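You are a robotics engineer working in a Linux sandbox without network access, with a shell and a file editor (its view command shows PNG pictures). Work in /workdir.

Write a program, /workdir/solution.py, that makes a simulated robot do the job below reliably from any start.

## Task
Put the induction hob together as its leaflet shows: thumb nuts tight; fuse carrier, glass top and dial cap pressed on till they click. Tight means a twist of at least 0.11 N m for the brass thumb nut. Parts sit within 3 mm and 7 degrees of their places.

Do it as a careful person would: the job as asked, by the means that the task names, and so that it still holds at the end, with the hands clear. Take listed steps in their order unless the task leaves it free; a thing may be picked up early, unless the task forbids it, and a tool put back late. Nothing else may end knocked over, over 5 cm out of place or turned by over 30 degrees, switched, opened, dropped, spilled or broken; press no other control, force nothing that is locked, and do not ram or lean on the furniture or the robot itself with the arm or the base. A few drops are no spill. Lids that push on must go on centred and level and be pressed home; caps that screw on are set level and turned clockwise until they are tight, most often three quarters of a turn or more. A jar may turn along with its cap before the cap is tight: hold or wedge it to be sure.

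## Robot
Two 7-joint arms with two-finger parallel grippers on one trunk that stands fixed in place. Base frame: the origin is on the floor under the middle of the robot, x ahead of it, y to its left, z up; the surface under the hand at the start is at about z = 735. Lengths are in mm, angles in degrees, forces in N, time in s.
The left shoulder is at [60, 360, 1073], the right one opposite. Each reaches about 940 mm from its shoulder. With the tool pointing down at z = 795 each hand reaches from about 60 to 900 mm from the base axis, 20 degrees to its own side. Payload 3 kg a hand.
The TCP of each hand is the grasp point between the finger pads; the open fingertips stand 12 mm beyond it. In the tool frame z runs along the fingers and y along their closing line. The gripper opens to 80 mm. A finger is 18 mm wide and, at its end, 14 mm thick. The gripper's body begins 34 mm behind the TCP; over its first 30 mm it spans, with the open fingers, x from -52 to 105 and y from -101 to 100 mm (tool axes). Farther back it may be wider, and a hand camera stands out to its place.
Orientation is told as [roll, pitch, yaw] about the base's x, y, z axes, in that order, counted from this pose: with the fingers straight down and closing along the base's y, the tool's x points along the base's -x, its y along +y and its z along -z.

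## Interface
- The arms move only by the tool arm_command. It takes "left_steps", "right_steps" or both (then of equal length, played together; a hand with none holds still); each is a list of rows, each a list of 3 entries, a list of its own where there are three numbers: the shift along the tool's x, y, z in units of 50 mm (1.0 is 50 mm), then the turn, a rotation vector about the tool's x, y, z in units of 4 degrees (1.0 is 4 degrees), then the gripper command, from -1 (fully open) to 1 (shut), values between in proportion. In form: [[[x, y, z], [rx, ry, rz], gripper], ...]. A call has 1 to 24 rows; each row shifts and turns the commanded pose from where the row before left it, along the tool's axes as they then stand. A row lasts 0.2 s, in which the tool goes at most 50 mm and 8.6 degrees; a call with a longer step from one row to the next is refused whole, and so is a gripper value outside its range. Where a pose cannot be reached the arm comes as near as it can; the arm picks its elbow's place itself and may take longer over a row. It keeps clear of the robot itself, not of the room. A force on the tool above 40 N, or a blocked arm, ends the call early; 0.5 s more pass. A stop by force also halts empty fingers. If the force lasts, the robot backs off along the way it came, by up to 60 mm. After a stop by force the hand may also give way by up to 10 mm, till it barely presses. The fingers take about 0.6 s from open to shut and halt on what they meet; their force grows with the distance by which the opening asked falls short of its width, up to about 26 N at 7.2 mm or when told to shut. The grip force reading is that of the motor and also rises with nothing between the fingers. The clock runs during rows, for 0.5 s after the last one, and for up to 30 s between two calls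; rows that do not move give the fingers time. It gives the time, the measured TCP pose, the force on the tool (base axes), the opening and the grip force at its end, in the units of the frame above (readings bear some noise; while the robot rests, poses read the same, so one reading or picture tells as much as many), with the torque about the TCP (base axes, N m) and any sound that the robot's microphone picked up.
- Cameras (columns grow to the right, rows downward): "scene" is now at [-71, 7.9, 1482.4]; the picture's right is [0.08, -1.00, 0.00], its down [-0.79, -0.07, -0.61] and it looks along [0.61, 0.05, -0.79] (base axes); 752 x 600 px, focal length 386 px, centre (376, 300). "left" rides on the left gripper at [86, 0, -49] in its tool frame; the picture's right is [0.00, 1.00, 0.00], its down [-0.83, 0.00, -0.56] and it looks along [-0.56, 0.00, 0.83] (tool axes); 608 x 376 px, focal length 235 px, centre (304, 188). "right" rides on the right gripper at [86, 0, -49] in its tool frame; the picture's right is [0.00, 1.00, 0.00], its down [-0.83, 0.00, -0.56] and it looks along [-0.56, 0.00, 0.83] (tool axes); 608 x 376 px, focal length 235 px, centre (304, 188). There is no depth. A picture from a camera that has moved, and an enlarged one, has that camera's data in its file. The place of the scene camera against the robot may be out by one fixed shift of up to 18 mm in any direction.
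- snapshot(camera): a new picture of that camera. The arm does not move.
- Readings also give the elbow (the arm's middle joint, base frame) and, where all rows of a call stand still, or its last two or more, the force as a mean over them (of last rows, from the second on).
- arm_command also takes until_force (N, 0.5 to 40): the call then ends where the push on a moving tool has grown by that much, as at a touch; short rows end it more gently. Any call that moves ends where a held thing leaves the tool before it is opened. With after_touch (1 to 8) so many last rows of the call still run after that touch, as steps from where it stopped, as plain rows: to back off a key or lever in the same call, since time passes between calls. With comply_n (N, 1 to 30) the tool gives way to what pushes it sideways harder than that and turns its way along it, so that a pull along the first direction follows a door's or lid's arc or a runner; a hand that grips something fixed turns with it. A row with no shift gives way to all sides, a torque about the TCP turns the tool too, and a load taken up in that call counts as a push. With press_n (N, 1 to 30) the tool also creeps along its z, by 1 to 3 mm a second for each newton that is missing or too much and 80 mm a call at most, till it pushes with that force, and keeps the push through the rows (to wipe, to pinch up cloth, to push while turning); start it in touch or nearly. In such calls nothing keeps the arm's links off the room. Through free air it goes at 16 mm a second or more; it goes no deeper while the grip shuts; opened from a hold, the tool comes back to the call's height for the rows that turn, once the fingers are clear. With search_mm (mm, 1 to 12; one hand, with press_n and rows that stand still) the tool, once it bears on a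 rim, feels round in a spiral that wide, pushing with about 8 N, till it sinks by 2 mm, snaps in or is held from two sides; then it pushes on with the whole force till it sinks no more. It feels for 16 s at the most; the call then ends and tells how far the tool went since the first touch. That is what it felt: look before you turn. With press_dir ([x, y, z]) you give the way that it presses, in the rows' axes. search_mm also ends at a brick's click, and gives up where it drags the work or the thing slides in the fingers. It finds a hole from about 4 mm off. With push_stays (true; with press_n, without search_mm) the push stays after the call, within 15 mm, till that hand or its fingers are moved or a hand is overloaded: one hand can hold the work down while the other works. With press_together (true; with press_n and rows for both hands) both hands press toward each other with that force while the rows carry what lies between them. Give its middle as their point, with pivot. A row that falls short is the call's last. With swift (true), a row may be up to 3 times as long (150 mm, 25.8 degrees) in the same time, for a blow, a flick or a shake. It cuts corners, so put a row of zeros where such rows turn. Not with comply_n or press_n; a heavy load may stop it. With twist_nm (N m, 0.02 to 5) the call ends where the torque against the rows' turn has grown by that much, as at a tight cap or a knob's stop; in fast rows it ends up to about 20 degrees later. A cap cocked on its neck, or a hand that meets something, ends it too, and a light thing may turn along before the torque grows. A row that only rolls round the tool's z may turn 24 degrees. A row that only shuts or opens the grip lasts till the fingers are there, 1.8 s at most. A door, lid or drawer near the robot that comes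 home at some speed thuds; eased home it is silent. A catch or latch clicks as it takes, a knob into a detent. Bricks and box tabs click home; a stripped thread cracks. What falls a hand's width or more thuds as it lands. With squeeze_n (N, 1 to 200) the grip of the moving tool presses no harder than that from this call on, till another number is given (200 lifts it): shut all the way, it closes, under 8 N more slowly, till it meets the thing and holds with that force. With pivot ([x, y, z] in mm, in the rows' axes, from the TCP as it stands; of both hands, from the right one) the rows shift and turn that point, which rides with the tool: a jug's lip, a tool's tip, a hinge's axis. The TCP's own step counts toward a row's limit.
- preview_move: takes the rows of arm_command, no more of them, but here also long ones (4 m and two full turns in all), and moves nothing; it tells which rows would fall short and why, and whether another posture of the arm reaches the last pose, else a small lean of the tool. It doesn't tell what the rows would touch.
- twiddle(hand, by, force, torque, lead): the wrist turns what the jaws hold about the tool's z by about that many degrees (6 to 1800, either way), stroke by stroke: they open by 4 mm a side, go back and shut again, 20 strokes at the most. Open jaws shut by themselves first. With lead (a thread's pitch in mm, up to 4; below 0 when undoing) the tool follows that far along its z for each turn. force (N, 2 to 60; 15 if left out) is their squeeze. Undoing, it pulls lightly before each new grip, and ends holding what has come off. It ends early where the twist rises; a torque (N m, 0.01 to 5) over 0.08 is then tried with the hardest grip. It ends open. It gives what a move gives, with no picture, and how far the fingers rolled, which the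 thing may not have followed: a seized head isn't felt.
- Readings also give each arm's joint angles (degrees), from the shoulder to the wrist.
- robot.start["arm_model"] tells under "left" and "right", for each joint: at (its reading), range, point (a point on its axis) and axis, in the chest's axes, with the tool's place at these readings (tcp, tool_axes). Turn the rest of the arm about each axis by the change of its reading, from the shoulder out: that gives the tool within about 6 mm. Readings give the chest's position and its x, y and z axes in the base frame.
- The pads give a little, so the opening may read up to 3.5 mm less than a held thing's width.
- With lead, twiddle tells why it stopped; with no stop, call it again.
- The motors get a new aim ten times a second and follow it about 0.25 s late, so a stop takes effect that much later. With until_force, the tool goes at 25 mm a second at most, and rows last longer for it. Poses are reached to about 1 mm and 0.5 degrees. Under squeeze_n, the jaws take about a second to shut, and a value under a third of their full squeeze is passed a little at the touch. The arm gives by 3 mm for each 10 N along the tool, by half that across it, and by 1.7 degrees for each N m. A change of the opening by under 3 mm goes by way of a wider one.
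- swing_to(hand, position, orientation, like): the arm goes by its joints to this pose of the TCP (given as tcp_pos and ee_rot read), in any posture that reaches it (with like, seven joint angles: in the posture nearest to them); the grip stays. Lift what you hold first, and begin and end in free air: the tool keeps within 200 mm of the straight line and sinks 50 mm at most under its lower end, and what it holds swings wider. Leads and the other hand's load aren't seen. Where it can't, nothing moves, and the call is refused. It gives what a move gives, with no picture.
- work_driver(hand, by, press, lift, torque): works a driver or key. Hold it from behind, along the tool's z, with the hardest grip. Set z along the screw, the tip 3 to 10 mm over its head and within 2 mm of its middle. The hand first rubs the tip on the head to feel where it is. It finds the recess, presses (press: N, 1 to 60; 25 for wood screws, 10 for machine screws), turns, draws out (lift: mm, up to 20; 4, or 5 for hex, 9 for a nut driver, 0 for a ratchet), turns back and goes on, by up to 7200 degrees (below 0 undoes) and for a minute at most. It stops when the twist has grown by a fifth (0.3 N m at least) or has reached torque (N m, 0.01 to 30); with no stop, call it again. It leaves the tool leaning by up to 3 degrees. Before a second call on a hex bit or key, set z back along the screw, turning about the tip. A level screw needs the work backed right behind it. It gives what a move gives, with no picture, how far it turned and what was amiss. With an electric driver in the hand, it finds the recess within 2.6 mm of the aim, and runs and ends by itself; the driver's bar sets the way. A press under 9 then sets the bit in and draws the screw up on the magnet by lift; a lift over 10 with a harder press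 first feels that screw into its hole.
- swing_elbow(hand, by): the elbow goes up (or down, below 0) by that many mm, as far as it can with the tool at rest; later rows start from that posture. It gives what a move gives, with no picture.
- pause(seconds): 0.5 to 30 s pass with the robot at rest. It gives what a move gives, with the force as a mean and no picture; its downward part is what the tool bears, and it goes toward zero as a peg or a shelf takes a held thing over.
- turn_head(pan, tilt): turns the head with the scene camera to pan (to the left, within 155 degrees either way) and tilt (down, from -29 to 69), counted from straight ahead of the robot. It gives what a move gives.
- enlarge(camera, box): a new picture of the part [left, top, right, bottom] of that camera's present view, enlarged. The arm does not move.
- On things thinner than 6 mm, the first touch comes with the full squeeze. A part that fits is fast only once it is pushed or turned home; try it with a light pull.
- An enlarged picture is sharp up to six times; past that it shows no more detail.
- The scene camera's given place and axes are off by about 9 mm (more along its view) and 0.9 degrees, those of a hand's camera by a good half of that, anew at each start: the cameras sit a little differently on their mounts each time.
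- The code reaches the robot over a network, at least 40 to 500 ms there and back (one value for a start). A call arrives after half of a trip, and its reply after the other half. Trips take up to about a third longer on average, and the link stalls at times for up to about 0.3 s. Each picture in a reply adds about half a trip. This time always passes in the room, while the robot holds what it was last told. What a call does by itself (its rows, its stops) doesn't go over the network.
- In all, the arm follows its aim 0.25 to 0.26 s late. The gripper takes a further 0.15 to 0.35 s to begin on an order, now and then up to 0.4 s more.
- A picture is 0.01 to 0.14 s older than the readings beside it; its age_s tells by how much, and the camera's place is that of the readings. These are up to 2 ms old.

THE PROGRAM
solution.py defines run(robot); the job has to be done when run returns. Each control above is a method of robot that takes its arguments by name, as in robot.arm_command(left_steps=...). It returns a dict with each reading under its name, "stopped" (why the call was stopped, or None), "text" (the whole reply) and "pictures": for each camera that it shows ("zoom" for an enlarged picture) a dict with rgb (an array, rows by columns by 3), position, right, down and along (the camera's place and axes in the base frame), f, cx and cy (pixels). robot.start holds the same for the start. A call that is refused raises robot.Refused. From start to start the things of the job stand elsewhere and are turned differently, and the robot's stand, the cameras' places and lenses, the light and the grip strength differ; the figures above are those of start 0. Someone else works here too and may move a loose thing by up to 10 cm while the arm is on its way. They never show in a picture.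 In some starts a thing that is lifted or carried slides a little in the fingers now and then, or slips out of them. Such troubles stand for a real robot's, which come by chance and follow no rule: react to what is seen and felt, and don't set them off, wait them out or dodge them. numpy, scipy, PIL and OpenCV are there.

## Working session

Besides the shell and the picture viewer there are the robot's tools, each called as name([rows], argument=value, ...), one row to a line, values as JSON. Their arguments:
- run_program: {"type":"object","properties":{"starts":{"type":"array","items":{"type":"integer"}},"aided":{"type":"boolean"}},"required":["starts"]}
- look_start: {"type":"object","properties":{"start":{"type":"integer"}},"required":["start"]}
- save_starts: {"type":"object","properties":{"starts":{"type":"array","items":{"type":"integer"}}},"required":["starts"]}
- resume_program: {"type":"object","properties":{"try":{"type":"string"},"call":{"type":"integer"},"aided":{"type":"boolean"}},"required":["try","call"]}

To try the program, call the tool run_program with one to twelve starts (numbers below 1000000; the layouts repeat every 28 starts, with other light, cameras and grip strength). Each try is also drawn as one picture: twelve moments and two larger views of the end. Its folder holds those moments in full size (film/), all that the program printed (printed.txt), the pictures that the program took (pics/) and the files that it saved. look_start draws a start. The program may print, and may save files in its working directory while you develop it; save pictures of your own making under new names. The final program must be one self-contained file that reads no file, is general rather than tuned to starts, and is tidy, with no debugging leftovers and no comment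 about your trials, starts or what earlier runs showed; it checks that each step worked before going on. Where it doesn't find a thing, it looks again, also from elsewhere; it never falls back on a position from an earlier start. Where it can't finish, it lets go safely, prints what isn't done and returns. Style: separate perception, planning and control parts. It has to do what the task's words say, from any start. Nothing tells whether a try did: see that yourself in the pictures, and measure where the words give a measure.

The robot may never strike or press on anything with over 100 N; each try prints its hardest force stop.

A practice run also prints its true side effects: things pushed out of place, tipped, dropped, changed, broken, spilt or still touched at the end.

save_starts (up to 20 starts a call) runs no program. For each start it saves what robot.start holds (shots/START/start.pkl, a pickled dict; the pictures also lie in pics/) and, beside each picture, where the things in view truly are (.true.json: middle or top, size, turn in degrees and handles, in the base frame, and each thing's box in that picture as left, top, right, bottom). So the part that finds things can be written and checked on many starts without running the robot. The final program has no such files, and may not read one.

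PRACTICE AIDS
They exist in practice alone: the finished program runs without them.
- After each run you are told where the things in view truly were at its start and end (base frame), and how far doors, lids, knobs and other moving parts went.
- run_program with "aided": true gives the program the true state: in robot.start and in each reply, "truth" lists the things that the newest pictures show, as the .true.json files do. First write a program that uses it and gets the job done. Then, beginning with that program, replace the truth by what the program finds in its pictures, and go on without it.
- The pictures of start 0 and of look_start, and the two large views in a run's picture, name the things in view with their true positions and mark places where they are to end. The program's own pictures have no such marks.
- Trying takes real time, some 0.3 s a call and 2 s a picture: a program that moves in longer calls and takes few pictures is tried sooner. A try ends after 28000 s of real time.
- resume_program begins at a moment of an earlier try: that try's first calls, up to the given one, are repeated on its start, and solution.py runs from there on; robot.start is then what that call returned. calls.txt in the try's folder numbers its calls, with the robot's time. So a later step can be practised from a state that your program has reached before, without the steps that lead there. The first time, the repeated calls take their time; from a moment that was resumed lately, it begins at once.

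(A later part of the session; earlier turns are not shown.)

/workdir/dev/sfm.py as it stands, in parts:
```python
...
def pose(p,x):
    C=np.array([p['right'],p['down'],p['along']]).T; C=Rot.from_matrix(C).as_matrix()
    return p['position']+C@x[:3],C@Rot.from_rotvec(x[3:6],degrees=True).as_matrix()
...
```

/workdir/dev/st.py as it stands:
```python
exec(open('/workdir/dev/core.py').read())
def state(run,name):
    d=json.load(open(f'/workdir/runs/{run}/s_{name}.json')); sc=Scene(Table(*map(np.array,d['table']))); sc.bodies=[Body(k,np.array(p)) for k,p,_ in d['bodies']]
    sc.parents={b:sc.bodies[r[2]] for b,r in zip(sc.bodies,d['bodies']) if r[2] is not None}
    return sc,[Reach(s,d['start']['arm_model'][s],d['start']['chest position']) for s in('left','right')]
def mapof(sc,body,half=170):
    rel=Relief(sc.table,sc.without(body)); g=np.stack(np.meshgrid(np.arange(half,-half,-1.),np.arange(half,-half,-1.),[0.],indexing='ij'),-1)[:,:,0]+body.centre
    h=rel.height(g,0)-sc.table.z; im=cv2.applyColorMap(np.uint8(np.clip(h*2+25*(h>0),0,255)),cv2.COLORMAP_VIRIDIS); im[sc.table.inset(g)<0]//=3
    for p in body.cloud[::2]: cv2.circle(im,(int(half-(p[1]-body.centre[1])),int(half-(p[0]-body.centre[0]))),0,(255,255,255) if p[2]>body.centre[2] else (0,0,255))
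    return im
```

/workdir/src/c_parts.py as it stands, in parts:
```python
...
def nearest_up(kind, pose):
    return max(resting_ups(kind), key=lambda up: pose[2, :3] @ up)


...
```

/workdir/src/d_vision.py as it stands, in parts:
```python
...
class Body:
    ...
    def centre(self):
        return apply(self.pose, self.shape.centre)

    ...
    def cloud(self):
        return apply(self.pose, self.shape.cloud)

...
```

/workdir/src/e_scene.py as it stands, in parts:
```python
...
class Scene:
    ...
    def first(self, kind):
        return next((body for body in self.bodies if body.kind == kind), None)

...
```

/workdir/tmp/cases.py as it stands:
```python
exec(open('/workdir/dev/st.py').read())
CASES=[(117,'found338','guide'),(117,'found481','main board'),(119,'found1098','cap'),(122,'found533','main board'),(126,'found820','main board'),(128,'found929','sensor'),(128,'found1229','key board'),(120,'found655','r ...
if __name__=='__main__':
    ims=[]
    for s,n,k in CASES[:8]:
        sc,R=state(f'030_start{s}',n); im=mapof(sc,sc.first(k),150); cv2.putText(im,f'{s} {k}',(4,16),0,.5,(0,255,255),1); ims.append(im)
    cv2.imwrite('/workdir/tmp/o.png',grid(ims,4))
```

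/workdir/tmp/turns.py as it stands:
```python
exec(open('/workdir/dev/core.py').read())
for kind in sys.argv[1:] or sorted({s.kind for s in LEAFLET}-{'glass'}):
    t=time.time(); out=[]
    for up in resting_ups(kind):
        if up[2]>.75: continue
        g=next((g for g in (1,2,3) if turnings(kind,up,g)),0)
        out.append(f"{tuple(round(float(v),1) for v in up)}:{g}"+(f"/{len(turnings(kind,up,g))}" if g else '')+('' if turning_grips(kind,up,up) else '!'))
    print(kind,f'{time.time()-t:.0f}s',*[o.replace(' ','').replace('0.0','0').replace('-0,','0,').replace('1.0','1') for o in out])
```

```bash
cd /workdir; cat src/b_shapes.py src/c_models.py
```

```text
# ======================================================================================
# Shapes. Each thing is a set of boxes and upright cylinders; z = 0 is its lowest point.
# ======================================================================================

@dataclass(eq=False)
class Solid:
    """A box or a cylinder. A flat one is a hole or a print: it has an outline but no bulk."""
    pose: np.ndarray
    half: np.ndarray
    tone: str
    round: bool = False
    bevel: float = 0.0

    @property
    def flat(self):
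        return self.half[2] == 0

    def corners(self):
        rim = [heading(a)[:2] for a in range(0, 360, 15)] if self.round else itertools.product((1, -1), repeat=2)
        return apply(self.pose, np.array([(x, y, z) for x, y in rim for z in (1, -1)]) * self.half)

    def gap(self, points):
        """Distance of points from the solid, below zero inside it."""
        local = (points - self.pose[:3, 3]) @ self.pose[:3, :3]
        over = np.abs(local) - self.half
        if self.round:
            over = np.stack([np.hypot(local[..., 0], local[..., 1]) - self.half[0], over[..., 2]], -1)
        return np.linalg.norm(np.maximum(over, 0), axis=-1) + np.minimum(over.max(-1), 0)

    def hides(self, points, eye, shrink=0.15):
        """Which of the points the solid hides from the eye."""
        start = (points - self.pose[:3, 3]) @ self.pose[:3, :3]
        way = (eye - self.pose[:3, 3]) @ self.pose[:3, :3] - start
        way[np.abs(way) < 1e-9] = 1e-9
        half = np.maximum(self.half - shrink, 0.01)
        one, other = (-half - start) / way, (half - start) / way
        enter, leave = np.minimum(one, other), np.maximum(one, other)
        if self.round:
            a = (way[:, :2] ** 2).sum(1)
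            b = (way[:, :2] * start[:, :2]).sum(1)
            root = b * b - a * ((start[:, :2] ** 2).sum(1) - half[0] ** 2)
            span = np.where(root > 0, np.sqrt(np.abs(root)), -1e9)
            enter[:, :2], leave[:, :2] = ((-b - span) / a)[:, None], ((-b + span) / a)[:, None]
        return np.maximum(enter.max(1), 0) < np.minimum(leave.min(1), 1)

    @functools.lru_cache(maxsize=64)
    def edges(self, step):
        """Points along the edges, with the normals of the two faces that meet there."""
        rows = []
        if self.round:
            for angle in spaced(0, 360, min(30, np.degrees(step / self.half[0]))):
                out = heading(angle)
                for side in (1,) if self.flat else (1, -1):
                    rows.append((out * self.half[0] + side * self.half[2] * UP, side * UP, out))
        else:
            axes = np.eye(3)
            for along, a, b in ((0, 2, 1), (1, 2, 0)) + (() if self.flat else ((2, 0, 1),)):
                for sign_a, sign_b in itertools.product((1,) if self.flat else (1, -1), (1, -1)):
                    corner = sign_a * self.half[a] * axes[a] + sign_b * self.half[b] * axes[b]
                    rows += [(corner + t * axes[along], sign_a * axes[a], sign_b * axes[b])
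                             for t in spaced(-self.half[along], self.half[along], step)]
        points, first, second = np.array(rows).transpose(1, 0, 2)
        return apply(self.pose, points), first @ self.pose[:3, :3].T, second @ self.pose[:3, :3].T

    def skin(self, step):
        """Points spread over the faces, with their normals."""
        hx, hy, hz = self.half
        rows = [((x, y, side * hz), side * UP) for side in ((1,) if self.flat else (1, -1))
                for x in spaced(-hx, hx, step) for y in spaced(-hy, hy, step)
                if not self.round or np.hypot(x, y) < hx]
        for z in () if self.flat else spaced(-hz, hz, step):
            if self.round:
                rows += [(heading(a) * hx + z * UP, heading(a))
                         for a in spaced(0, 360, min(90, np.degrees(step / hx)))]
            else:
                rows += [((s * hx, y, z), (s, 0, 0)) for s in (1, -1) for y in spaced(-hy, hy, step)]
                rows += [((x, s * hy, z), (0, s, 0)) for s in (1, -1) for x in spaced(-hx, hx, step)]
        points, normals = np.array(rows, float).transpose(1, 0, 2)
        return apply(self.pose, points), normals @ self.pose[:3, :3].T


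def box(x0, x1, y0, y1, z0, z1, tone, bevel=0.4, frame=None):
    pose = pose_of(((x0 + x1) / 2, (y0 + y1) / 2, (z0 + z1) / 2))
    half = np.abs([x1 - x0, y1 - y0, z1 - z0]) / 2
    return Solid(pose if frame is None else frame @ pose, half, tone, False, bevel)


def rod(x, y, radius, z0, z1, tone, bevel=0.0):
    return Solid(pose_of((x, y, (z0 + z1) / 2)), np.array([radius, radius, (z1 - z0) / 2]), tone, True, bevel)


def disc(x, y, radius, z, tone="hole"):
    return rod(x, y, radius, z, z, tone)


def patch(x0, x1, y0, y1, z, tone):
    return box(x0, x1, y0, y1, z, z, tone, 0.0)


class Shape:
    """The solids of a thing, with sample points on their visible edges and faces."""

    def __init__(self, solids, step):
        self.solids, self.step = solids, step
        self.bulk = [s for s in solids if not s.flat]
        parts = [self._true_edges(index, solid) for index, solid in enumerate(solids)]
        self.edge, self.first, self.second, self.bevel, self.weight, self.owner = map(np.concatenate, zip(*parts))
        parts = [self._true_skin(solid) for solid in solids]
        self.skin, self.normal, self.tone = map(np.concatenate, zip(*parts))
        self.cloud = np.vstack([self.edge, self.skin])
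        self.corners = np.vstack([solid.corners for solid in solids])
        ends = np.cumsum([0] + [len(solid.corners) for solid in solids])
        self.parts = [slice(*pair) for pair in zip(ends, ends[1:])]
        self.hull = self.corners[ConvexHull(self.corners).vertices]
        self.tones = sorted({solid.tone for solid in solids} - {"hole"})
        self.low, self.high = self.cloud.min(0), self.cloud.max(0)
        self.centre = (self.low + self.high) / 2
        self.radius = float(np.linalg.norm(self.cloud - self.centre, axis=1).max())

    def gap(self, points):
        return np.min([solid.gap(points) for solid in self.bulk], axis=0)

    def hides(self, points, eye):
        return np.any([solid.hides(points, eye) for solid in self.bulk], axis=0)

    def _true_edges(self, index, solid):
        """Drops the edges that lie inside the thing or between faces that look alike."""
        points, first, second = solid.edges(self.step)
        if solid.flat:
            keep = self.gap(points + 0.3 * first) > 0
            weight = np.full(len(points), 0.6 if solid.tone == "hole" else 1.0)
            bevel = np.full(len(points), -1.0)
        else:
            a, b, both = (self.gap(points + 0.1 * way) < 0
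                          for way in (first - second, second - first, first + second))
            convex, hollow = ~(a | b | both), both & (a ^ b)
            keep, weight = convex | hollow, np.where(convex, 1.0, 0.6)
            bevel = np.where(convex, solid.bevel, -1.0)
        return tuple(v[keep] for v in (points, first, second, bevel, weight, np.full(len(points), index)))

    def _true_skin(self, solid):
        points, normals = solid.skin(2.2 * self.step)
        keep = self.gap(points + 0.2 * normals) > 0
        for other in self.solids:
            if other.flat and other is not solid:
                keep &= other.gap(points) > 0.3
        return points[keep], normals[keep], np.full(keep.sum(), solid.tone, dtype="U8")

    def outline(self, eye):
        """The edges as seen from the eye: points, tangents, weights and the solid of each."""
        sight = unit(eye - self.edge)
        facing_a, facing_b = (sight * self.first).sum(1), (sight * self.second).sum(1)
        tangent = np.cross(self.first, self.second)
        rim = (facing_a > 0) != (facing_b > 0)
        middle = self.first + self.second
        across = unit(np.cross(tangent, sight))
        across *= np.sign((across * middle).sum(1, keepdims=True))
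        inset = np.where(rim[:, None], across, unit(middle)) - middle
        points = self.edge + np.maximum(self.bevel, 0)[:, None] * inset
        weight = self.weight * np.where(rim | (self.bevel < 0), 1.0, 0.4)
        seen = (facing_a > 0.05) | ((facing_b > 0.05) & (self.bevel >= 0)) | (self.bevel < 0)
        rows = [(self.edge[seen], points[seen], tangent[seen], weight[seen], self.owner[seen])]
        for index, solid in enumerate(self.solids):
            away = (eye - solid.pose[:3, 3])[:2]
            if solid.round and not solid.flat and np.linalg.norm(away) > 1.5 * solid.half[0]:
                spread = np.degrees(np.arccos(solid.half[0] / np.linalg.norm(away)))
                flank = np.array([solid.pose[:3, 3] + heading(bearing(away) + side * spread) * solid.half[0] + z * UP
                                  for side in (1, -1) for z in spaced(-solid.half[2], solid.half[2], self.step)])
                share = min(1.0, 2 * np.linalg.norm(away) / np.linalg.norm(eye - solid.pose[:3, 3]))
                rows.append((flank, flank, np.tile(UP, (len(flank), 1)), np.full(len(flank), share),
                             np.full(len(flank), index)))
        corner, *rest = map(np.concatenate, zip(*rows))
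        seen = ~self.hides(corner, eye)
        return tuple(v[seen] for v in rest)


COIL_AT = np.array([-28.0, 0.0])
EARS = (25.0, 180.0, -70.0)
STUDS = [COIL_AT + 92 * heading(angle)[:2] for angle in EARS]


def base_solids():
    wall = dict(tone="dark", bevel=0.8)
    solids = [box(-146, 146, -108, 108, 4, 7, **wall),
              box(-146, 146, -108, -105, 7, 44, **wall), box(143, 146, -105, 105, 7, 44, **wall),
              box(-146, 56.8, 105, 108, 7, 44, **wall), box(83.2, 146, 105, 108, 7, 44, **wall),
              box(56.8, 83.2, 105, 108, 7, 16, **wall),
              box(-146, -143, -105, -90.2, 7, 44, **wall), box(-146, -143, -19.8, 105, 7, 44, **wall),
              box(-146, -143, -90.2, -19.8, 7, 11.5, **wall),
              rod(0, 0, 60, 0, 4, "dark"), rod(45, -35, 1.2, 8.5, 22, "metal"), rod(45, -35, 6, 7, 8.5, "dark"),
              disc(45, -35, 48, 19, "dark"), disc(45, -35, 45.4, 19, "dark")]
    for x, y in STUDS:
        solids += [rod(x, y, 6.2, 7, 38, "dark"), rod(x, y, 2, 38, 52, "white", 1.0)]
    for y in (-72, 60):
        solids += [box(108, 134, y - 5, y + 5, 7, 44, "dark"), rod(121, y, 2.1, 44, 52, "white", 1.5)]
    for x in (-11, 101):
        solids += [box(x - 5, x + 5, -44, -26, 7, 25.5, "dark"), rod(x, -35, 2.1, 25.5, 33.5, "white", 1.5)]
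    for x in (-44, -92):
        solids.append(rod(x, 6, 2.1, 7, 16.5, "white", 1.5))
    for x, y, pin in ((-119, 35, True), (19, 91, True), (19, 35, False), (-119, 91, False)):
        solids += [rod(x, y, 4.5, 7, 12, "dark")] + [rod(x, y, 2.1, 12, 19.3, "white", 1.5)] * pin
    return solids


def rotor_solids():
    solids = [rod(0, 0, 15, 0, 16, "grey"), disc(0, 0, 2.3, 16)]
    for k, side in itertools.product(range(7), (1, -1)):
        frame = pose_of((0, 0, 4.5), turn("z", k * 360 / 7) @ turn("x", 25) @ turn("z", 11 * side))
        solids.append(box(14, 42.5, -7 * side, 1.4 * side, -0.5, 0.5, "grey", 0, frame))
    return solids


def bracket_solids():
    return [box(-63, 63, -10, 10, 0, 4, "dark"), rod(0, 0, 17, 0, 12, "dark", 1.2), disc(0, 0, 13, 12.2, "white"),
            disc(-56, 0, 2.5, 4), disc(56, 0, 2.5, 4)]


def guide_solids():
    return [box(-36, 36, -9, 9, 0, 3, "white"), box(-36, 36, 5, 9, 3, 27, "white"),
            disc(-24, -2, 2.5, 3), disc(24, -2, 2.5, 3)]


def main_board_solids():
    return [box(-75, 75, -35, 35, 0, 2, "yellow", 0), box(-32.5, 1, -22.5, -5, 2, 23.2, "dark", 1.2),
            box(17.2, 51, 15.7, 28.2, 2, 19.5, "dark", 1.2), box(-61.7, -43.5, -20, -4, 2, 16, "wood", 1.0),
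            rod(-38, -28, 4, 2, 13, "dark"), rod(-3.6, 19.6, 11.5, 2, 9.2, "copper", 4),
            box(-58.5, -21.5, 12.4, 15.5, 2, 9, "white"), box(-58.5, -21.5, 28.5, 31.6, 2, 9, "white"),
            box(-58.5, -55.5, 15.5, 28.5, 2, 9, "white"), box(-24.5, -21.5, 15.5, 28.5, 2, 9, "white"),
            disc(69, 28, 3.1, 2), disc(-69, -28, 3.1, 2), disc(16, -12, 2.4, 2), disc(56, -12, 2.4, 2)]


def fuse_solids():
    return [box(-15, 15, -6, 6, 0, 19, "red", 0.8), patch(-10, 10, -2, 2, 19.2, "white")]


def sink_solids():
    solids = [box(-28, 28, -17, 17, 6, 11, "metal"), rod(-20, 0, 1.8, 0, 6, "metal"), rod(20, 0, 1.8, 0, 6, "metal")]
    return solids + [box(x - 1.15, x + 1.15, -17, 17, 11, 28, "metal") for x in np.linspace(-26.9, 26.9, 8)]


def grille_solids():
    return [box(-1.9, 1.9, -34.6, 34.6, 0, 24, "grey")] + [
        box(1.9 * sx, 6 * sx, 30 * sy, 40 * sy, 0, 24, "grey", 0.8) for sx in (1, -1) for sy in (1, -1)]


def inlet_solids():
    return [box(-16.6, 16.6, -11.5, 4.5, 0, 20, "grey", 0.8), box(-12.7, 12.7, 4.5, 8.3, 0, 20, "grey"),
            box(-16.6, 16.6, 8.3, 11.5, 0, 20, "grey", 0.8),
            box(-7.4, -6.6, -8.2, -3.2, 20, 21.5, "brass", 0), box(6.6, 7.4, -8.2, -3.2, 20, 21.5, "brass", 0)]


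def coil_solids():
    solids = [rod(0, 0, 78, 0, 8, "dark", 0.5), disc(0, 0, 74.8, 8, "copper"),
              rod(0, 0, 17, 8, 17, "dark"), disc(0, 0, 7.5, 17)]
    for angle in EARS:
        solids += [box(76, 101, -8, 8, 0, 4, "dark", frame=flat_pose(0, 0, 0, angle)),
                   disc(*92 * heading(angle)[:2], 2.4, 4)]
    return solids + [box(17, 75, -6.3, 6.3, 8, 8.3, "dark", 0, flat_pose(0, 0, 0, 60 * k)) for k in range(6)]


def sensor_solids():
    return [rod(0, 0, 11, 9, 16.4, "white"), rod(0, 0, 7, 2.6, 9, "white"), rod(0, 0, 5.8, 0, 2.6, "white"),
            disc(0, 0, 6.9, 17, "metal")]


def nut_solids():
    return [rod(0, 0, 9, 0, 12, "brass"), disc(0, 0, 2.3, 12)]


def key_board_solids():
    return [box(-17, 17, -85, 85, 0, 2, "green", 0), box(-8, 8, -18, 2, 2, 13, "white", 0.8),
            box(-8, 8, -50, -34, 2, 13, "metal"), rod(0, -42, 3, 13, 34.5, "metal", 1.5),
            disc(0, 60, 3, 2), disc(0, -72, 3, 2), disc(0, 44, 1.7, 2), disc(0, 16, 1.7, 2)]


def display_solids():
    return [box(-9.8, 9.8, -18.8, 18.8, 5.8, 18, "white", 0.3), patch(-9.5, 9.5, -18.5, 18.5, 18, "red"),
            rod(0, -14, 1.2, 0, 5.8, "metal"), rod(0, 14, 1.2, 0, 5.8, "metal")]


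def glass_solids():
    return [box(-156.2, 156.2, -118.1, 118.1, 0, 31, "grey", 0.5), patch(-143, 143, -105, 105, 31, "glass"),
            disc(121, -42, 4.7, 31), patch(110, 132, 10.5, 48.7, 31, "red"), disc(-28, 0, 82.6, 31, "glass")]


def cap_solids():
    return [rod(0, 0, 16.2, 0, 14.6, "metal", 0.3), rod(0, 0, 14.5, 14.6, 16.2, "metal")]


def rack_solids():
    return [box(-95, 95, -25, 25, 0, 10, "wood", 0.6), disc(54.5, 0, 7.5, 10), disc(-1, -14, 1.8, 10), disc(-1, 14, 1.8, 10)]


def rest_solids():
    return [box(x - 10, x + 10, -122, 122, 0, 28, "wood") for x in (-80, 80)] + [box(-70, 70, -14, 14, 0, 9, "wood")]


def leaflet_solids():
    """The leaning sheet and its foot; x runs along the lower edge and y to the back."""
    return [box(-210, 210, -1, 1, 0, 298, "print", 0, pose_of((0, -95.5, 0), turn("x", -28))),
            box(-210, 210, -90, 96.5, 0, 2, "white", 0)]


def column_solids():
    """The robot's arm up to its shoulder."""
    return [rod(0, 0, 100, 0, 420, "white")]


def ring_solids():
    """The ring printed on the glass: an edge with no other near it."""
    return [rod(-28, 0, 82.6, 30.7, 31.1, "glass")]


def gripper_solids(opening):
    """The hand in its tool frame: body, cable box, camera and its arm, then the two fingers."""
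    solids = [box(-21, 21, -102, 102, -112, -35, "white"), box(-53, -21, -17, 17, -82, -43, "dark"),
              box(-17, 17, -20, 20, -31, 0, "dark", frame=pose_of((86, 0, -54), turn("y", -34))),
              box(20, 85, -8, 8, -100, -68, "dark")]
    for side in (1, -1):
        inner = side * opening / 2
        slant = pose_of((0, inner + side * 10.5, -6), turn("x", side * 31))
        solids += [box(-9, 9, inner, inner + side * 14, -6, 12.2, "dark"),
                   box(-10, 10, -4, 4, -22, 0, "white", frame=slant),
                   box(-10.5, 10.5, inner + side * 10, inner + side * 27, -35, -23, "white")]
    return solids


SHAPES = {name: Shape(build(), step) for name, build, step in (
    ("base", base_solids, 3.0), ("rotor", rotor_solids, 2.0), ("bracket", bracket_solids, 2.0),
    ("guide", guide_solids, 1.6), ("main board", main_board_solids, 2.0), ("fuse", fuse_solids, 1.0),
    ("sink", sink_solids, 2.0), ("grille", grille_solids, 1.5), ("inlet", inlet_solids, 1.0),
    ("coil", coil_solids, 3.0), ("sensor", sensor_solids, 1.0), ("nut", nut_solids, 0.8),
    ("key board", key_board_solids, 2.0), ("display", display_solids, 1.2), ("glass", glass_solids, 4.0),
    ("cap", cap_solids, 1.2), ("rack", rack_solids, 3.0),
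    ("rest", rest_solids, 4.0), ("leaflet", leaflet_solids, 8.0), ("column", column_solids, 30.0),
    ("ring", ring_solids, 4.0))}

# The least turn about its upright axis that leaves a thing as it was; 0 for round things.
SYMMETRY = {"rotor": 360 / 7, "bracket": 180, "fuse": 180, "sink": 180, "grille": 180, "display": 180, "rest": 180,
            "sensor": 0, "nut": 0, "cap": 0}


@functools.lru_cache(maxsize=None)
def hand_shape(opening):
    return Shape(gripper_solids(opening)[4:], 2.0)


@functools.lru_cache(maxsize=None)
def hand_points(opening):
    """Points over the hand: dense on the fingers, sparse on the rest."""
    clouds = [np.vstack([solid.corners, solid.edges(step)[0], solid.skin(step)[0]])
              for solid in gripper_solids(opening) for step in [3.0 if solid.half.max() < 15 else 7.0]]
    points = np.vstack(clouds)
    return points[points[:, 2] > -100]
```

```bash
cd /workdir; cat src/f_reach.py; sed -n 1,200p src/g_relief.py; grep -n "^def \|^[A-Z_]* =" src/a_geometry.py | cut -c1-110; cat dev/core.py
```

```text
# ======================================================================================
# Planning: what the arms reach and what the hands would touch
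# ======================================================================================

CAMERA_IN_TOOL = pose_of((86, 0, -49), turn("y", -34.2) @ turn("z", 90))


@dataclass
class Posture:
    """An arm's joint angles for one pose of its tool, and how far they are from being strained."""
    joints: np.ndarray
    elbow: np.ndarray
    wrist: np.ndarray
    slack: float
    strain: float


class Reach:
    """Inverse kinematics of one arm, for postures with the elbow up."""
    UPPER, FORE, OFFSET, WRIST_SIDE, WRIST_BACK = 316.0, 384.0, 82.5, 88.0, 207.0

    def __init__(self, side, model, chest):
        self.sign = 1 if side == "right" else -1
        self.shoulder = np.add(chest, model["point"][0])
        self.limits = np.array(model["range"], float)
        self.barred = []  # poses that the arm has turned out not to reach

    def span(self, point):
        return float(np.linalg.norm((np.asarray(point) - self.shoulder)[:2]))

    def polar(self, tool, joints):
        """A pose as span, bearing, height, lean and twist: the terms in which the arm moves smoothly."""
        outward = bearing(tool[:3, 3] - self.shoulder)
        lean = lean_of(tool)
        about = outward - self.sign * joints[6]
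        twist = about + wrap(yaw_of(lean.T @ tool[:3, :3] @ TOOL_DOWN) - about)
        tip = turn("z", -outward) @ to_rotvec(lean)
        return np.array([self.span(tool[:3, 3]), outward, tool[2, 3], tip[0], tip[1], twist])

    def from_polar(self, polar):
        span, outward, z, *tip, twist = polar
        lean = from_rotvec(turn("z", outward) @ [*tip, 0])
        return pose_of((*(self.shoulder + span * heading(outward))[:2], z), lean @ turn("z", twist) @ TOOL_DOWN)

    def arc(self, start, start_joints, goal, goal_joints, level=False):
        """Poses round the shoulder, turning the way that the last joint allows; if level, a load does not tip."""
        a, b = self.polar(start, start_joints), self.polar(goal, goal_joints)
        count = int(max(distance(start, goal) / 42, (abs(b[5] - a[5]) + np.degrees(np.linalg.norm((b - a)[3:5]))) / 8))
        shares = np.linspace(0, 1, count + 2)[1:]
        poses = [self.from_polar(a + share * (b - a)) for share in shares]
        if level:
            twist = b[5] - a[5] + wrap(yaw_of(goal[:3, :3] @ start[:3, :3].T) - b[5] + a[5])
            poses = [pose_of(pose[:3, 3], turn("z", share * twist) @ start[:3, :3]) for pose, share in zip(poses, shares)]
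        return poses

    def solve(self, tool):
        """The least strained posture that reaches the pose, or None."""
        def dot(a, b):
            return (a * b).sum(-1)

        def swept(a, b, axis):
            return np.degrees(np.arctan2(dot(np.cross(a, b), axis), dot(a, b)))

        x, y, z = tool[:3, :3].T
        outward = tool[:3, 3] - self.shoulder
        roll = np.degrees(np.arctan2(outward @ y, -outward @ x)) + np.tile(np.arange(-120, 121, 6.0), 2)
        side = -np.outer(np.cos(np.radians(roll)), x) + np.outer(np.sin(np.radians(roll)), y)
        wrist = tool[:3, 3] - self.WRIST_BACK * z - self.WRIST_SIDE * side
        length = np.linalg.norm(self.shoulder - wrist, axis=1)
        home = (self.shoulder - wrist) / length[:, None]
        upper, fore = np.hypot(self.UPPER, self.OFFSET), np.hypot(self.FORE, self.OFFSET)
        kink_upper, kink_fore = np.arctan2(self.OFFSET, self.UPPER), np.arctan2(self.OFFSET, self.FORE)
        at_wrist = np.arccos(np.clip((length ** 2 + fore ** 2 - upper ** 2) / (2 * length * fore), -1, 1))
        at_elbow = np.arccos(np.clip((upper ** 2 + fore ** 2 - length ** 2) / (2 * upper * fore), -1, 1))
        share = np.cos(at_wrist + kink_fore) / np.maximum(np.hypot(dot(home, side), home @ z), 1e-6)
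        branch = np.repeat([1, -1], len(roll) // 2)
        bend = np.arctan2(-home @ z, -dot(home, side)) + branch * np.arccos(np.clip(share, -1, 1))
        back = -np.cos(bend)[:, None] * side - np.sin(bend)[:, None] * z
        hinge = unit(np.cross(home, back))
        elbow = wrist + fore * (np.cos(at_wrist)[:, None] * home + np.sin(at_wrist)[:, None] * np.cross(hinge, home))
        chord = unit(elbow - self.shoulder)
        arm = np.cos(kink_upper) * chord - np.sin(kink_upper) * np.cross(hinge, chord)
        ahead = np.where(dot(arm[:, :2], -home[:, :2]) >= 0, 1.0, -1.0)
        pan = np.arctan2(ahead * arm[:, 1], ahead * arm[:, 0])
        pitch_axis = np.stack([-np.sin(pan), np.cos(pan), 0 * pan], 1)
        joints = np.stack([
            self.sign * np.degrees(pan), ahead * np.degrees(np.arccos(arm[:, 2])),
            self.sign * swept(pitch_axis, hinge, arm), np.degrees(np.pi - at_elbow + kink_upper + kink_fore),
            self.sign * swept(hinge, np.cross(side, z), -back), wrap(90 - np.degrees(bend) - 70) + 70,
            wrap(self.sign * roll - self.limits[6].mean()) + self.limits[6].mean()], 1)
        slack = np.minimum(joints - self.limits[:, 0], self.limits[:, 1] - joints).min(1)
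        slack = np.minimum(slack, upper + fore - length)
        lifted = unit(elbow - wrist - dot(elbow - wrist, home)[:, None] * home)[:, 2]
        level = np.linalg.norm(home[:, :2], axis=1)
        swivel = np.degrees(np.arccos(np.clip(lifted / np.maximum(level, 0.3), -1, 1)))
        good = (np.abs(share) <= 1) & (slack > 0) & (swivel < 55) & (np.abs(joints[:, 4]) < 100)
        if not good.any():
            return None
        strain = np.where(good, swivel / 60 + np.abs(joints[:, 4]) / 200 + 3 * np.exp(-slack / 8), np.inf)
        best = strain.argmin()
        return Posture(joints[best], elbow[best], wrist[best], float(slack[best]), float(strain[best]))


def lean_of(tool):
    """The least rotation that takes a tool pointing straight down to this tool's direction."""
    axis = np.cross(-UP, tool[:3, 2])
    return from_rotvec(unit(axis) * np.arctan2(np.linalg.norm(axis), -tool[2, 2]))



class Relief:
    """A height map of the table and all that stands on it, with copies grown by the safety margins.

    What lies round the table is not known: the hands stay high there, and never pass its far edge.
    Cover is the height up to which things not yet seen may stand on it.
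    """
    MARGINS = (1, 3, 6, 14)
    OVERHANG = 160

    def __init__(self, table, bodies, cover=0.0):
        self.table, self.bodies = table, list(bodies)
        half = table.half + self.OVERHANG + 20
        self.to_cells = pose_of((*half, 0)) @ inverse(table.pose)
        self.tenths = np.full(np.int32(2 * half), 20000, np.int16)
        self._fill(table.outline(200, far=-5), table.z + max(cover, 110))
        self._fill(table.outline(self.OVERHANG, far=-5), table.z + cover)
        for top, points in sorted((prism for body in bodies for prism in self._prisms(body)), key=lambda p: p[0]):
            self._fill(points, top)
        self._grown = {0: self.tenths}

    @staticmethod
    def _prisms(body):
        for solid in body.shape.bulk:
            corners = apply(body.pose, solid.corners)
            if np.ptp(corners[:, 2]) < 60 or solid.round:
                yield corners[:, 2].max(), corners
            else:
                points = apply(body.pose, np.vstack([solid.corners, solid.edges(2.0)[0]]))
                for z in np.arange(corners[:, 2].min(), corners[:, 2].max(), 4):
                    yield z + 4, points[np.abs(points[:, 2] - z - 2) < 3.5]

    def _fill(self, points, top):
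        fill(self.tenths, apply(self.to_cells, points)[:, 1::-1], round(10 * (top - self.table.z)))

    def height(self, points, margin):
        if margin not in self._grown:
            kernel = cv2.getStructuringElement(cv2.MORPH_ELLIPSE if margin < 8 else cv2.MORPH_RECT, (2 * margin + 1,) * 2)
            self._grown[margin] = cv2.dilate(self.tenths, kernel)
        cells = np.clip(np.round(apply(self.to_cells, points)[..., :2]).astype(int), 0, np.subtract(self.tenths.shape, 1))
        return self.table.z + self._grown[margin][cells[..., 0], cells[..., 1]] / 10

    def headroom(self, points, margin):
        return float((points[:, 2] - self.height(points, margin)).min())

    def room(self, points, below=0.5):
        """The widest margin that the points keep to all sides; 0 where they would touch."""
        kept = 0
        for margin in self.MARGINS:
            if self.headroom(points, margin) < below:
                break
            kept = margin
        return kept


def arm_points(tool, posture, rolled=0):
    """Points under the wrist and the forearm, which bulges along the wrist's axis; the wrist may be rolled round the tool."""
    wrist = apply(tool @ flat_pose(0, 0, 0, rolled) @ inverse(tool), posture.wrist)
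    flange, bulge = apply(tool, (0, 0, -150)), 80 * unit(np.cross(tool[:3, 2], wrist - tool[:3, 3]))
    forearm = np.linspace(wrist, posture.elbow, 6)
    centres = np.vstack([flange, apply(tool, (0, 0, -207)), forearm, forearm[:2] + bulge, forearm[:2] - bulge])
    ball = np.array([heading(a) * np.cos(dip) - np.sin(dip) * UP for a in range(0, 360, 30) for dip in (0, 0.8)] + [-UP])
    return (centres[:, None] + 62 * ball).reshape(-1, 3)


@dataclass
class Stance:
    """A hand at a pose that it reaches without touching anything, and what that costs in risk."""
    tool: np.ndarray
    posture: Posture
    cost: float


def stance(reach, tool, opening, relief):
    """Judges a pose of a hand, for which the arm may pick a somewhat other posture; None where it is not possible."""
    span = reach.span(tool[:3, 3])
    near = min(span + 85, reach.span(apply(tool, (0, 0, -207))))
    if near < 288 or span > 915 or any(distance(tool, bar) < 50 and angle_between(tool, bar) < 25 for bar in reach.barred):
        return None
    room = relief.room(apply(tool, hand_points(round(opening))))
    posture = reach.solve(tool) if room else None
    if posture is None or posture.slack < 2:
        return None
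    rolls, least = ((-22, 22), -22) if posture.joints[5] > 8 else ((-60, -30, 30, 60), 0)
    planned, *others = (relief.headroom(arm_points(tool, posture, rolled), 14) for rolled in (0, *rolls))
    if planned < 0 or min(others) < least:
        return None
    return Stance(tool, posture, posture.strain + 2.0 / room + max(0.0, 340 - near) / 30 + max(0.0, 15 - min(others)) / 25)


def arms_apart(one, other):
    lines = [np.vstack([np.linspace(s.tool[:3, 3], s.posture.wrist, 4), np.linspace(s.posture.wrist, s.posture.elbow, 6)])
             for s in (one, other)]
    return np.linalg.norm(lines[0][:, None] - lines[1], axis=-1).min() > 190


CRADLE_OPENING = 50
RIMS = {"glass": 31.0, "base": 44.0}


def cradle(half, corner, rotation, height):
    """The tool's pose, in a box's frame, at which its open pads straddle a corner down to that height."""
    pads = sorted((np.array(list(itertools.product((-9, 9), (side * CRADLE_OPENING / 2,), (-6.2, 11.8)))) @ rotation.T
                   for side in (1, -1)), key=lambda pad: -corner[0] * pad[:, 0].mean())
    x, y = (corner[k] * (half[k] - (corner[k] * pads[k][:, k]).min()) for k in (0, 1))
    tips = [pads[k][(corner[k] * pads[k][:, k] + 0.01 * pads[k][:, 2]).argmin(), 2] for k in (0, 1)]
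    return pose_of((x, y, height - np.mean(tips)), rotation)


def plan_cradles(reaches, kind, poses, relief):
    """The cheapest two grips, at opposite corners, that hold the glass or the base at all the poses: (cost, grips) or None."""
    half, rim = SHAPES[kind].high, RIMS[kind]

    def options(reach, corner):
        corners = [apply(pose, np.multiply(corner + (0,), half)) for pose in poses]
        farthest = int(np.argmax([reach.span(point) for point in corners]))
        if reach.span(corners[farthest]) > 895:
            return None
        outward = bearing(corners[farthest] - reach.shoulder) - yaw_of(poses[farthest])
        inward = bearing(corner) + 180
        found = []
        ways = (outward, outward + wrap(inward - outward) / 2)
        for depth, camera, lean, towards in itertools.product((20, 11.5), (0, 180), (0, 9, 18, 27), ways):
            cost = lean / 25 + camera / 120 + (20 - depth) / 10
            if any(option[0] < cost + 0.4 for option in found):
                continue
            off = np.radians(towards - inward)
            if (lean == 0 and towards != outward) or lean * abs(np.sin(off)) > 15 or lean * np.cos(off) < -7:
                continue
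            leaning = turn("z", towards) @ turn("y", -lean) @ turn("z", -towards)
            grip = cradle(half, corner, leaning @ turn("z", inward + camera) @ TOOL_DOWN, rim - depth)
            stances = []
            for pose in poses:
                wide = stance(reach, shifted(pose @ grip, -6 * pose[:3, :3] @ heading(inward)), CRADLE_OPENING, relief)
                tight = wide and reach.solve(pose @ grip)
                if not tight or tight.slack < 4:
                    break
                stances.append(replace(wide, cost=wide.cost + max(0.0, tight.strain - wide.posture.strain)))
            else:
                if np.ptp([s.posture.joints[6] for s in stances]) < 170:
                    found.append((max(s.cost for s in stances) + cost, grip, stances))
        return min(found, key=lambda option: option[0], default=None)

    plans = []
    for corner in itertools.product((1, -1), repeat=2):
        left = options(reaches[0], corner)
        right = left and options(reaches[1], (-corner[0], -corner[1]))
        if right and all(map(arms_apart, left[2], right[2])):
            plans.append((left[0] + right[0], (left[1], right[1])))
    return min(plans, key=lambda plan: plan[0], default=None)
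22:UP = np.array([0.0, 0.0, 1.0])
23:TOOL_DOWN = np.diag([-1.0, 1.0, -1.0])
26:def pose_of(position=(0, 0, 0), rotation=None):
34:def turn(axis, degrees):
42:def flat_pose(x, y, z, yaw=0.0):
46:def from_rotvec(radians):
50:def to_rotvec(rotation):
54:def inverse(pose):
58:def squared(pose):
64:def apply(pose, points):
68:def shifted(pose, shift):
72:def raised(pose, height):
76:def unit(vectors):
81:def heading(degrees):
85:def bearing(vector):
89:def yaw_of(pose):
93:def tilt_of(pose):
97:def wrap(degrees, period=360.0):
101:def distance(a, b):
105:def angle_between(a, b):
109:def blend(a, b, share):
114:def spaced(low, high, step):
import glob,json,os,sys,time,pickle
for _f in sorted(glob.glob('/workdir/src/*.py')): exec(compile(open(_f).read(),_f,'exec'))
np.set_printoptions(suppress=True,linewidth=170,precision=2)
NAMES={'hob base':'base','hob fan rotor':'rotor','hob fan bracket':'bracket','air guide':'guide','hob main board':'main board','hob heat sink':'sink','mains inlet':'inlet','vent grille':'grille','hob coil':'coil','green key board':'key board','display module':'display','red fuse carrier':'fuse','brass thumb nut':'nut','hob glass top':'glass','hob dial cap':'cap','heat sensor':'sensor','hob parts rack':'rack','glass rest':'rest'}
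def loadpic(n,mounts,cam=None):
    p=json.load(open(n+'.json')); p['rgb']=cv2.imread(n+'.png')[...,::-1].copy()
    q=Picture(p,mounts[cam or p['cam']]); q.meta=p; q.name=n; return q
def gam(im,g=0.65): return ((im/255.)**g*255).astype('uint8')
def grid(ims,n):
    ims=list(ims)
    while len(ims)%n: ims.append(ims[0]*0)
    return np.vstack([np.hstack(ims[i:i+n]) for i in range(0,len(ims),n)])
def overlay(pic,bodies,size=480,rad=None,others=(),centre=None):
    b=bodies[0]; c=b.centre if centre is None else np.array(centre); rad=rad or b.shape.radius*1.08
    u=pic.project(c); r=rad*pic.focal/apply(inverse(pic.pose),c)[2]; s=size/2/r
    M=np.array([[s,0,size/2-s*u[0]],[0,s,size/2-s*u[1]]])
    im=gam(cv2.warpAffine(pic.rgb[...,::-1],M,(size,size),flags=cv2.INTER_CUBIC))
    for b in bodies:
        m=EdgeMatch(b,pic,list(others)+list(bodies),1.0); ok=m.misses(.7)[1]>.14
        for q,o in zip(m.pixels@M[:,:2].T+M[:,2],ok): cv2.circle(im,(int(q[0]*16),int(q[1]*16)),12,(255,255,0) if o else (255,0,255),-1,cv2.LINE_AA,4)
    return im
def show(pose): return np.r_[pose[:3,3],Rotation.from_matrix(pose[:3,:3]).as_euler('xyz',degrees=True)].round(2)
def loadsurvey(folder):
    d=json.load(open(folder+'/survey.json')); mounts={c:Mount() for c in ('left','right','scene')}; out=[]
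    for e in d['log']:
        S=np.array(e['stated']); m=np.array(e['middle'])+.5
        p=Picture(dict(rgb=cv2.imread(f"{folder}/{e['name']}.png")[...,::-1],position=S[:3,3],right=S[:3,0],down=S[:3,1],along=S[:3,2],f=e['f'],cx=m[0],cy=m[1]),mounts[e['cam']],[Body('hand',np.array(e['tool']),hand_shape(round(e['opening'])))] if e['tool'] else [])
        p.tag,p.cam,p.name=e['tag'],e['cam'],e['name']; out.append(p)
    return out,d['truth'],mounts
```

```bash
cd /workdir; python3 tmp/turns.py; cat > tmp/c2.py <<'E'
exec(open('/workdir/tmp/cases.py').read().split('if __name__')[0])
for s,n,k in CASES:
    sc,R=state(f'030_start{s}',n); b=sc.first(k); print(s,n,k,b.centre.round(),b.pose[2,:3].round(2),'low',round(b.cloud[:,2].min()-sc.table.z),nearest_up(k,b.pose))
E
python3 tmp/c2.py | sed 's/np.float64//g'
```

```text
bracket 3s (-0.1,1,0):0 (0,0,-1):0 (0.1,-1,0):0
cap 3s (0,-1,0):1/3 (0,0,-1):2/7 (0,1,0):1/3
coil 0s (0,0,-1):0!
display 7s (-1,0,0):1/6 (0,-1,0):1/4 (0,-0.8,0.5):1/4 (0,0,-1):2/14 (0,0.8,0.5):1/4 (0,1,0):1/4 (1,0,0):1/6
fuse 3s (-1,0,0):1/4 (0,-1,0):1/3 (0,0,-1):2/14 (0,1,0):1/3 (1,0,0):1/4
grille 10s (-1,0,0):2/4 (0,-1,0):1/4 (0,1,0):1/4 (1,0,0):2/4
guide 7s (-1,0,0):1/3 (0,-1,0):2/8 (0,0.9,-0.5):1/1 (1,0,0):1/3
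inlet 7s (-1,0,0):1/4 (0,-1,0):1/3 (0,-0.1,-1):2/15 (0,1,0):1/3 (1,0,0):1/4
key board 1s (-0.9,0,-0.4):0! (-0.3,-0.2,-0.9):0! (0,-0.2,-1):0! (0.3,-0.2,-0.9):0! (0.9,0,-0.4):0!
main board 1s (0,-0.1,-1):0!
nut 1s (0,-1,0):1/3 (0,1,0):1/3
rotor 1s (0,0,-1):0!
sensor 3s (0,-1,0):1/3 (0,-0.9,0.5):1/4 (0,0,-1):2/5 (0,0.9,0.5):1/4 (0,1,0):1/3
sink 12s (-1,0,0):1/4 (0,-1,0):1/9 (0,0,-1):2/16 (0,1,0):1/9 (1,0,0):1/4
117 found338 guide [ 667. -257.  738.] [-0.    0.86 -0.5 ] low 0 ((-0.0), (0.86), (-0.5))
117 found481 main board [634. -62. 761.] [0.07 0.01 1.  ] low 9 ((0.0), (0.0), (1.0))
119 found1098 cap [587. 208. 743.] [-0.  0. -1.] low 0 ((0.0), (0.0), (-1.0))
122 found533 main board [628.  93. 763.] [-0.   -0.63 -0.78] low 4 ((0.0), (-0.11), (-0.99))
126 found820 main board [595.  96. 835.] [-0.    0.64  0.77] low 68 ((0.0), (0.0), (1.0))
128 found929 sensor [756. -39. 747.] [-0.44 -0.89  0.12] low 1 ((-0.0), (-1.0), (0.0))
128 found1229 key board [ 630. -197.  752.] [-0.  0.  1.] low 0 ((0.0), (0.0), (1.0))
120 found655 rotor [676.  64. 768.] [-0.29  0.12 -0.95] low 20 ((0.0), (0.0), (-1.0))
119 found981 key board [ 536. -101.  743.] [-0.   -0.26 -0.97] low 1 ((0.0), (-0.25), (-0.97))
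117 found435 bracket [679. 263. 741.] [-0.  0. -1.] low 0 ((0.0), (0.0), (-1.0))
```

```bash
cd /workdir; cat rr.sh ov.sh; grep -n "grasp grille" runs/030_start130/log.txt | head -3 | cut -c1-150; a=$(grep -n "grasp grille" runs/030_start130/log.txt | head -1 | cut -d: -f1); sed -n "$a,+48p" runs/030_start130/log.txt | cut -c1-210
```

```text
#!/bin/sh
awk -v a=$2 -v b=$3 '{n=substr($1,2)+0; if(n>=a&&n<=b)print}' /workdir/runs/$1/log.txt | sed -E 's/ [0-9]+s\]/]/; s/:[0-9]{4}//g' | cut -c1-${4:-170}
#!/bin/sh
for f in "$@"; do echo == $f; grep -E "END|TROUBLE|GIVE|Error|find_again ->|DROP|shove ->|set_upright" /workdir/runs/$f/log.txt | grep -v "check_load" | sed -E 's/ @ .* ([a-z_]+:[0-9]+ [a-z_]+:[0-9]+)$/ @ \1/; s/:[0-9]{3,4}//g; s/ is not where it was/ lost/; s/find_again ->/found/; s/\] TROUBLE (the )?/] !/; s/ [0-9]+s\]/]/; s/vs truth \[[^]]*\] yaw [^ ]*//; s/([0-9])\.[0-9]/\1/g' | awk '{if($2=="DROP"){NF=4}; k=$0; sub(/^[^ ]* /,"",k); if(!(k in seen)||$2=="found"&&0)print; seen[k]=1}' | cut -c1-110; done
337:[648 981s] grasp grille right lean 0 skew 0 handle 3.8 open 16 vs truth [ 0.1 -0.2  0. ] yaw 0.3 tilt 0
350:[690 1050s] grasp grille left lean 0 skew 0 handle 3.8 open 16 vs truth [0.1 0.7 0. ] yaw -0.1 tilt 0
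371:[734 1111s] grasp grille left lean 0 skew 0 handle 3.8 open 16 vs truth [ 2.2 -1.9 12.6] yaw -0.3 tilt 31
[648 981s] grasp grille right lean 0 skew 0 handle 3.8 open 16 vs truth [ 0.1 -0.2  0. ] yaw 0.3 tilt 0
[651 986s]   . arm_c ('until_force', 6) r z 755.4 F [0.2, -0.5, -0.4] w 15.7 
[652 987s]   . arm_c ('until_force', 6) r z 754.3 F [-0.6, -0.4, -0.7] w 15.7 
[656 990s]   held grille 0.92 d 0.3 0.2 -0.1 0.0 1.1 -0.1 w 3.5
[657 994s]   . arm_c r z 888.9 F [0.2, 0.2, -0.2] w 12.3  heard: thud
[657 994s] DROP grille 17 725.1 42.5 888.9 179.4 -0.2 -153.2
[658 996s] TROUBLE the grille is not where it was @ _dropbring:3299 bring:2627 travel:2175 _dropplay:3320 check_load:2122
[659 997s] find_again grille [725.  42. 881.]
[662 1006s]   recognise grille 1 views: grille 0.39 @739,14
[686 1034s] find_again -> 739.4 15.0 735.0 0.0 0.0 104.0 vs truth [-0.6  1.   0. ] yaw -0.0 tilt 0
[686 1034s] STATE found686
[690 1050s]   fit grille 0.90 d -0.5 -0.6 -0.2 -0.0 0.0 -0.1
[690 1050s]   fit grille 0.89 d 0.0 0.1 -0.0 -0.0 0.0 -0.0
[690 1050s] grasp grille left lean 0 skew 0 handle 3.8 open 16 vs truth [0.1 0.7 0. ] yaw -0.1 tilt 0
[693 1055s]   . arm_c ('until_force', 6) l z 755.8 F [-0.8, -0.1, 0.0] w 15.7 
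[694 1056s]   . arm_c ('until_force', 6) l z 754.9 F [-0.1, -0.4, -0.8] w 15.7 
[698 1058s]   held grille 0.87 d -0.4 0.2 0.5 0.2 0.3 -0.0 w 3.6
[703 1065s]   held grille 0.86 d 0.1 0.0 -0.1 -0.0 -0.0 0.0 w 3.6
[708 1068s]   held grille 0.89 d -0.1 0.0 -0.1 0.0 -0.1 -0.0 w 3.6
[713 1074s]   . arm_c ('until_force', 4) l z 857.7 F [-0.2, -0.4, 0.8] w 3.6 TOUCH
[714 1088s]   . arm_c ('press_n', 8) ('press_dir', [-0.0017453283658983086, 0.0, 0.9999984769132875]) ('search_mm', 3) l z 849.2 F [-2.7, 0.7, 2.0] w 3.3 stopped in row 6 (left hand): it sank and bears again, o
[716 1088s]   held grille 0.74/0.84/..14../0.94 d 2.8 -0.0 -1.2 -0.1 9.8 -0.2 w 3.3
[716 1088s]   fit base 0.83 d 1.6 -0.5 0.0 0.0 -0.0 0.2
[717 1092s]   . arm_c ('press_n', 8) ('press_dir', [-0.0558215049931638, -0.0017426069873959955, 0.9984392434701199]) l z 848.8 F [-3.3, 0.4, 7.4] w 3.3 
[717 1092s] lower -> True 23.5 of 32 xy [-1.9  1.1]
[722 1096s]   fit grille 0.60/0.71/0.73 d 0.5 1.4 22.8 15.0 -0.3 -1.0
[722 1096s] error -> grille 22.8 mm 15.1 deg vs truth [ 4.4 -4.1  6.5] yaw -0.7 tilt 31
[722 1096s] press grille 7
[725 1102s]   . arm_c ('until_force', 4) l z 860.1 F [0.4, -1.2, 0.1] w 0.0 TOUCH
[726 1104s]   . arm_c ('press_n', 7) ('press_dir', [0.001745328365898309, 0.0034906460986589443, 0.9999923845803572]) l z 859.2 F [1.0, -0.9, 7.2] w 0.0 
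[730 1106s]   fit grille 0.60/0.69/0.73 d 0.5 1.0 27.0 3.5 -0.0 -0.6
[730 1106s] error -> grille 27.0 mm 3.6 deg vs truth [ 3.1 -2.6 11.1] yaw -0.3 tilt 31
[730 1106s] TROUBLE the grille does not sit right @ <module>:74 run:3279 _jobrun:3329 run:2988 mount:3110
[734 1111s]   fit grille 0.72 d -0.1 1.2 1.5 -0.8 -0.1 0.0
[734 1111s] grasp grille left lean 0 skew 0 handle 3.8 open 16 vs truth [ 2.2 -1.9 12.6] yaw -0.3 tilt 31
[737 1115s]   . arm_c ('until_force', 6) l z 857.0 F [0.1, 0.2, 0.2] w 16.1 
[738 1116s]   . arm_c ('until_force', 6) l z 854.7 F [-0.5, -0.5, 0.2] w 16.1 
[742 1118s]   held grille 0.68 d -1.9 0.2 -1.0 0.3 0.6 -0.4 w 3.3
[746 1120s]   held grille 0.70 d -0.1 -0.0 0.4 0.1 0.2 -0.1 w 3.3
[751 1124s]   held grille 0.68 d -0.2 0.0 0.1 -0.0 -0.0 0.1 w 3.3
[756 1130s]   . arm_c ('until_force', 4) l z 856.4 F [-0.1, -0.8, 0.6] w 3.3 TOUCH
[757 1147s]   . arm_c ('press_n', 8) ('press_dir', [0.012217000835247164, -0.013961138336885729, 0.9998279009444224]) ('search_mm', 3) l z 853.2 F [4.1, 1.5, 8.1] w 3.3  the left tool went since the first touch
[759 1147s]   held grille 0.69 d -0.2 -0.2 -1.4 -0.3 0.4 0.0 w 3.3
[759 1147s]   fit base 0.83 d -1.8 -1.8 -0.0 -0.0 0.0 -0.2
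[759 1147s] lower -> False 28.9 of 32 xy [-0.4 -2.4]
[762 1150s]   held grille 0.70 d 0.4 0.7 -0.3 -0.1 -0.0 -1.0 w 3.3
[766 1155s]   . arm_c ('until_force', 4) l z 855.6 F [1.8, 0.7, 0.7] w 3.3 TOUCH
[767 1168s]   . arm_c ('press_n', 8) ('press_dir', [0.01745240643728351, -0.00698019701820368, 0.9998233295733479]) ('search_mm', 3) l z 850.0 F [-0.6, -0.2, 0.4] w 3.3 stopped in row 6 (left hand): it sank and
[769 1168s]   held grille 0.75 d 0.4 0.2 0.6 -0.1 -0.1 -0.1 w 3.3
```

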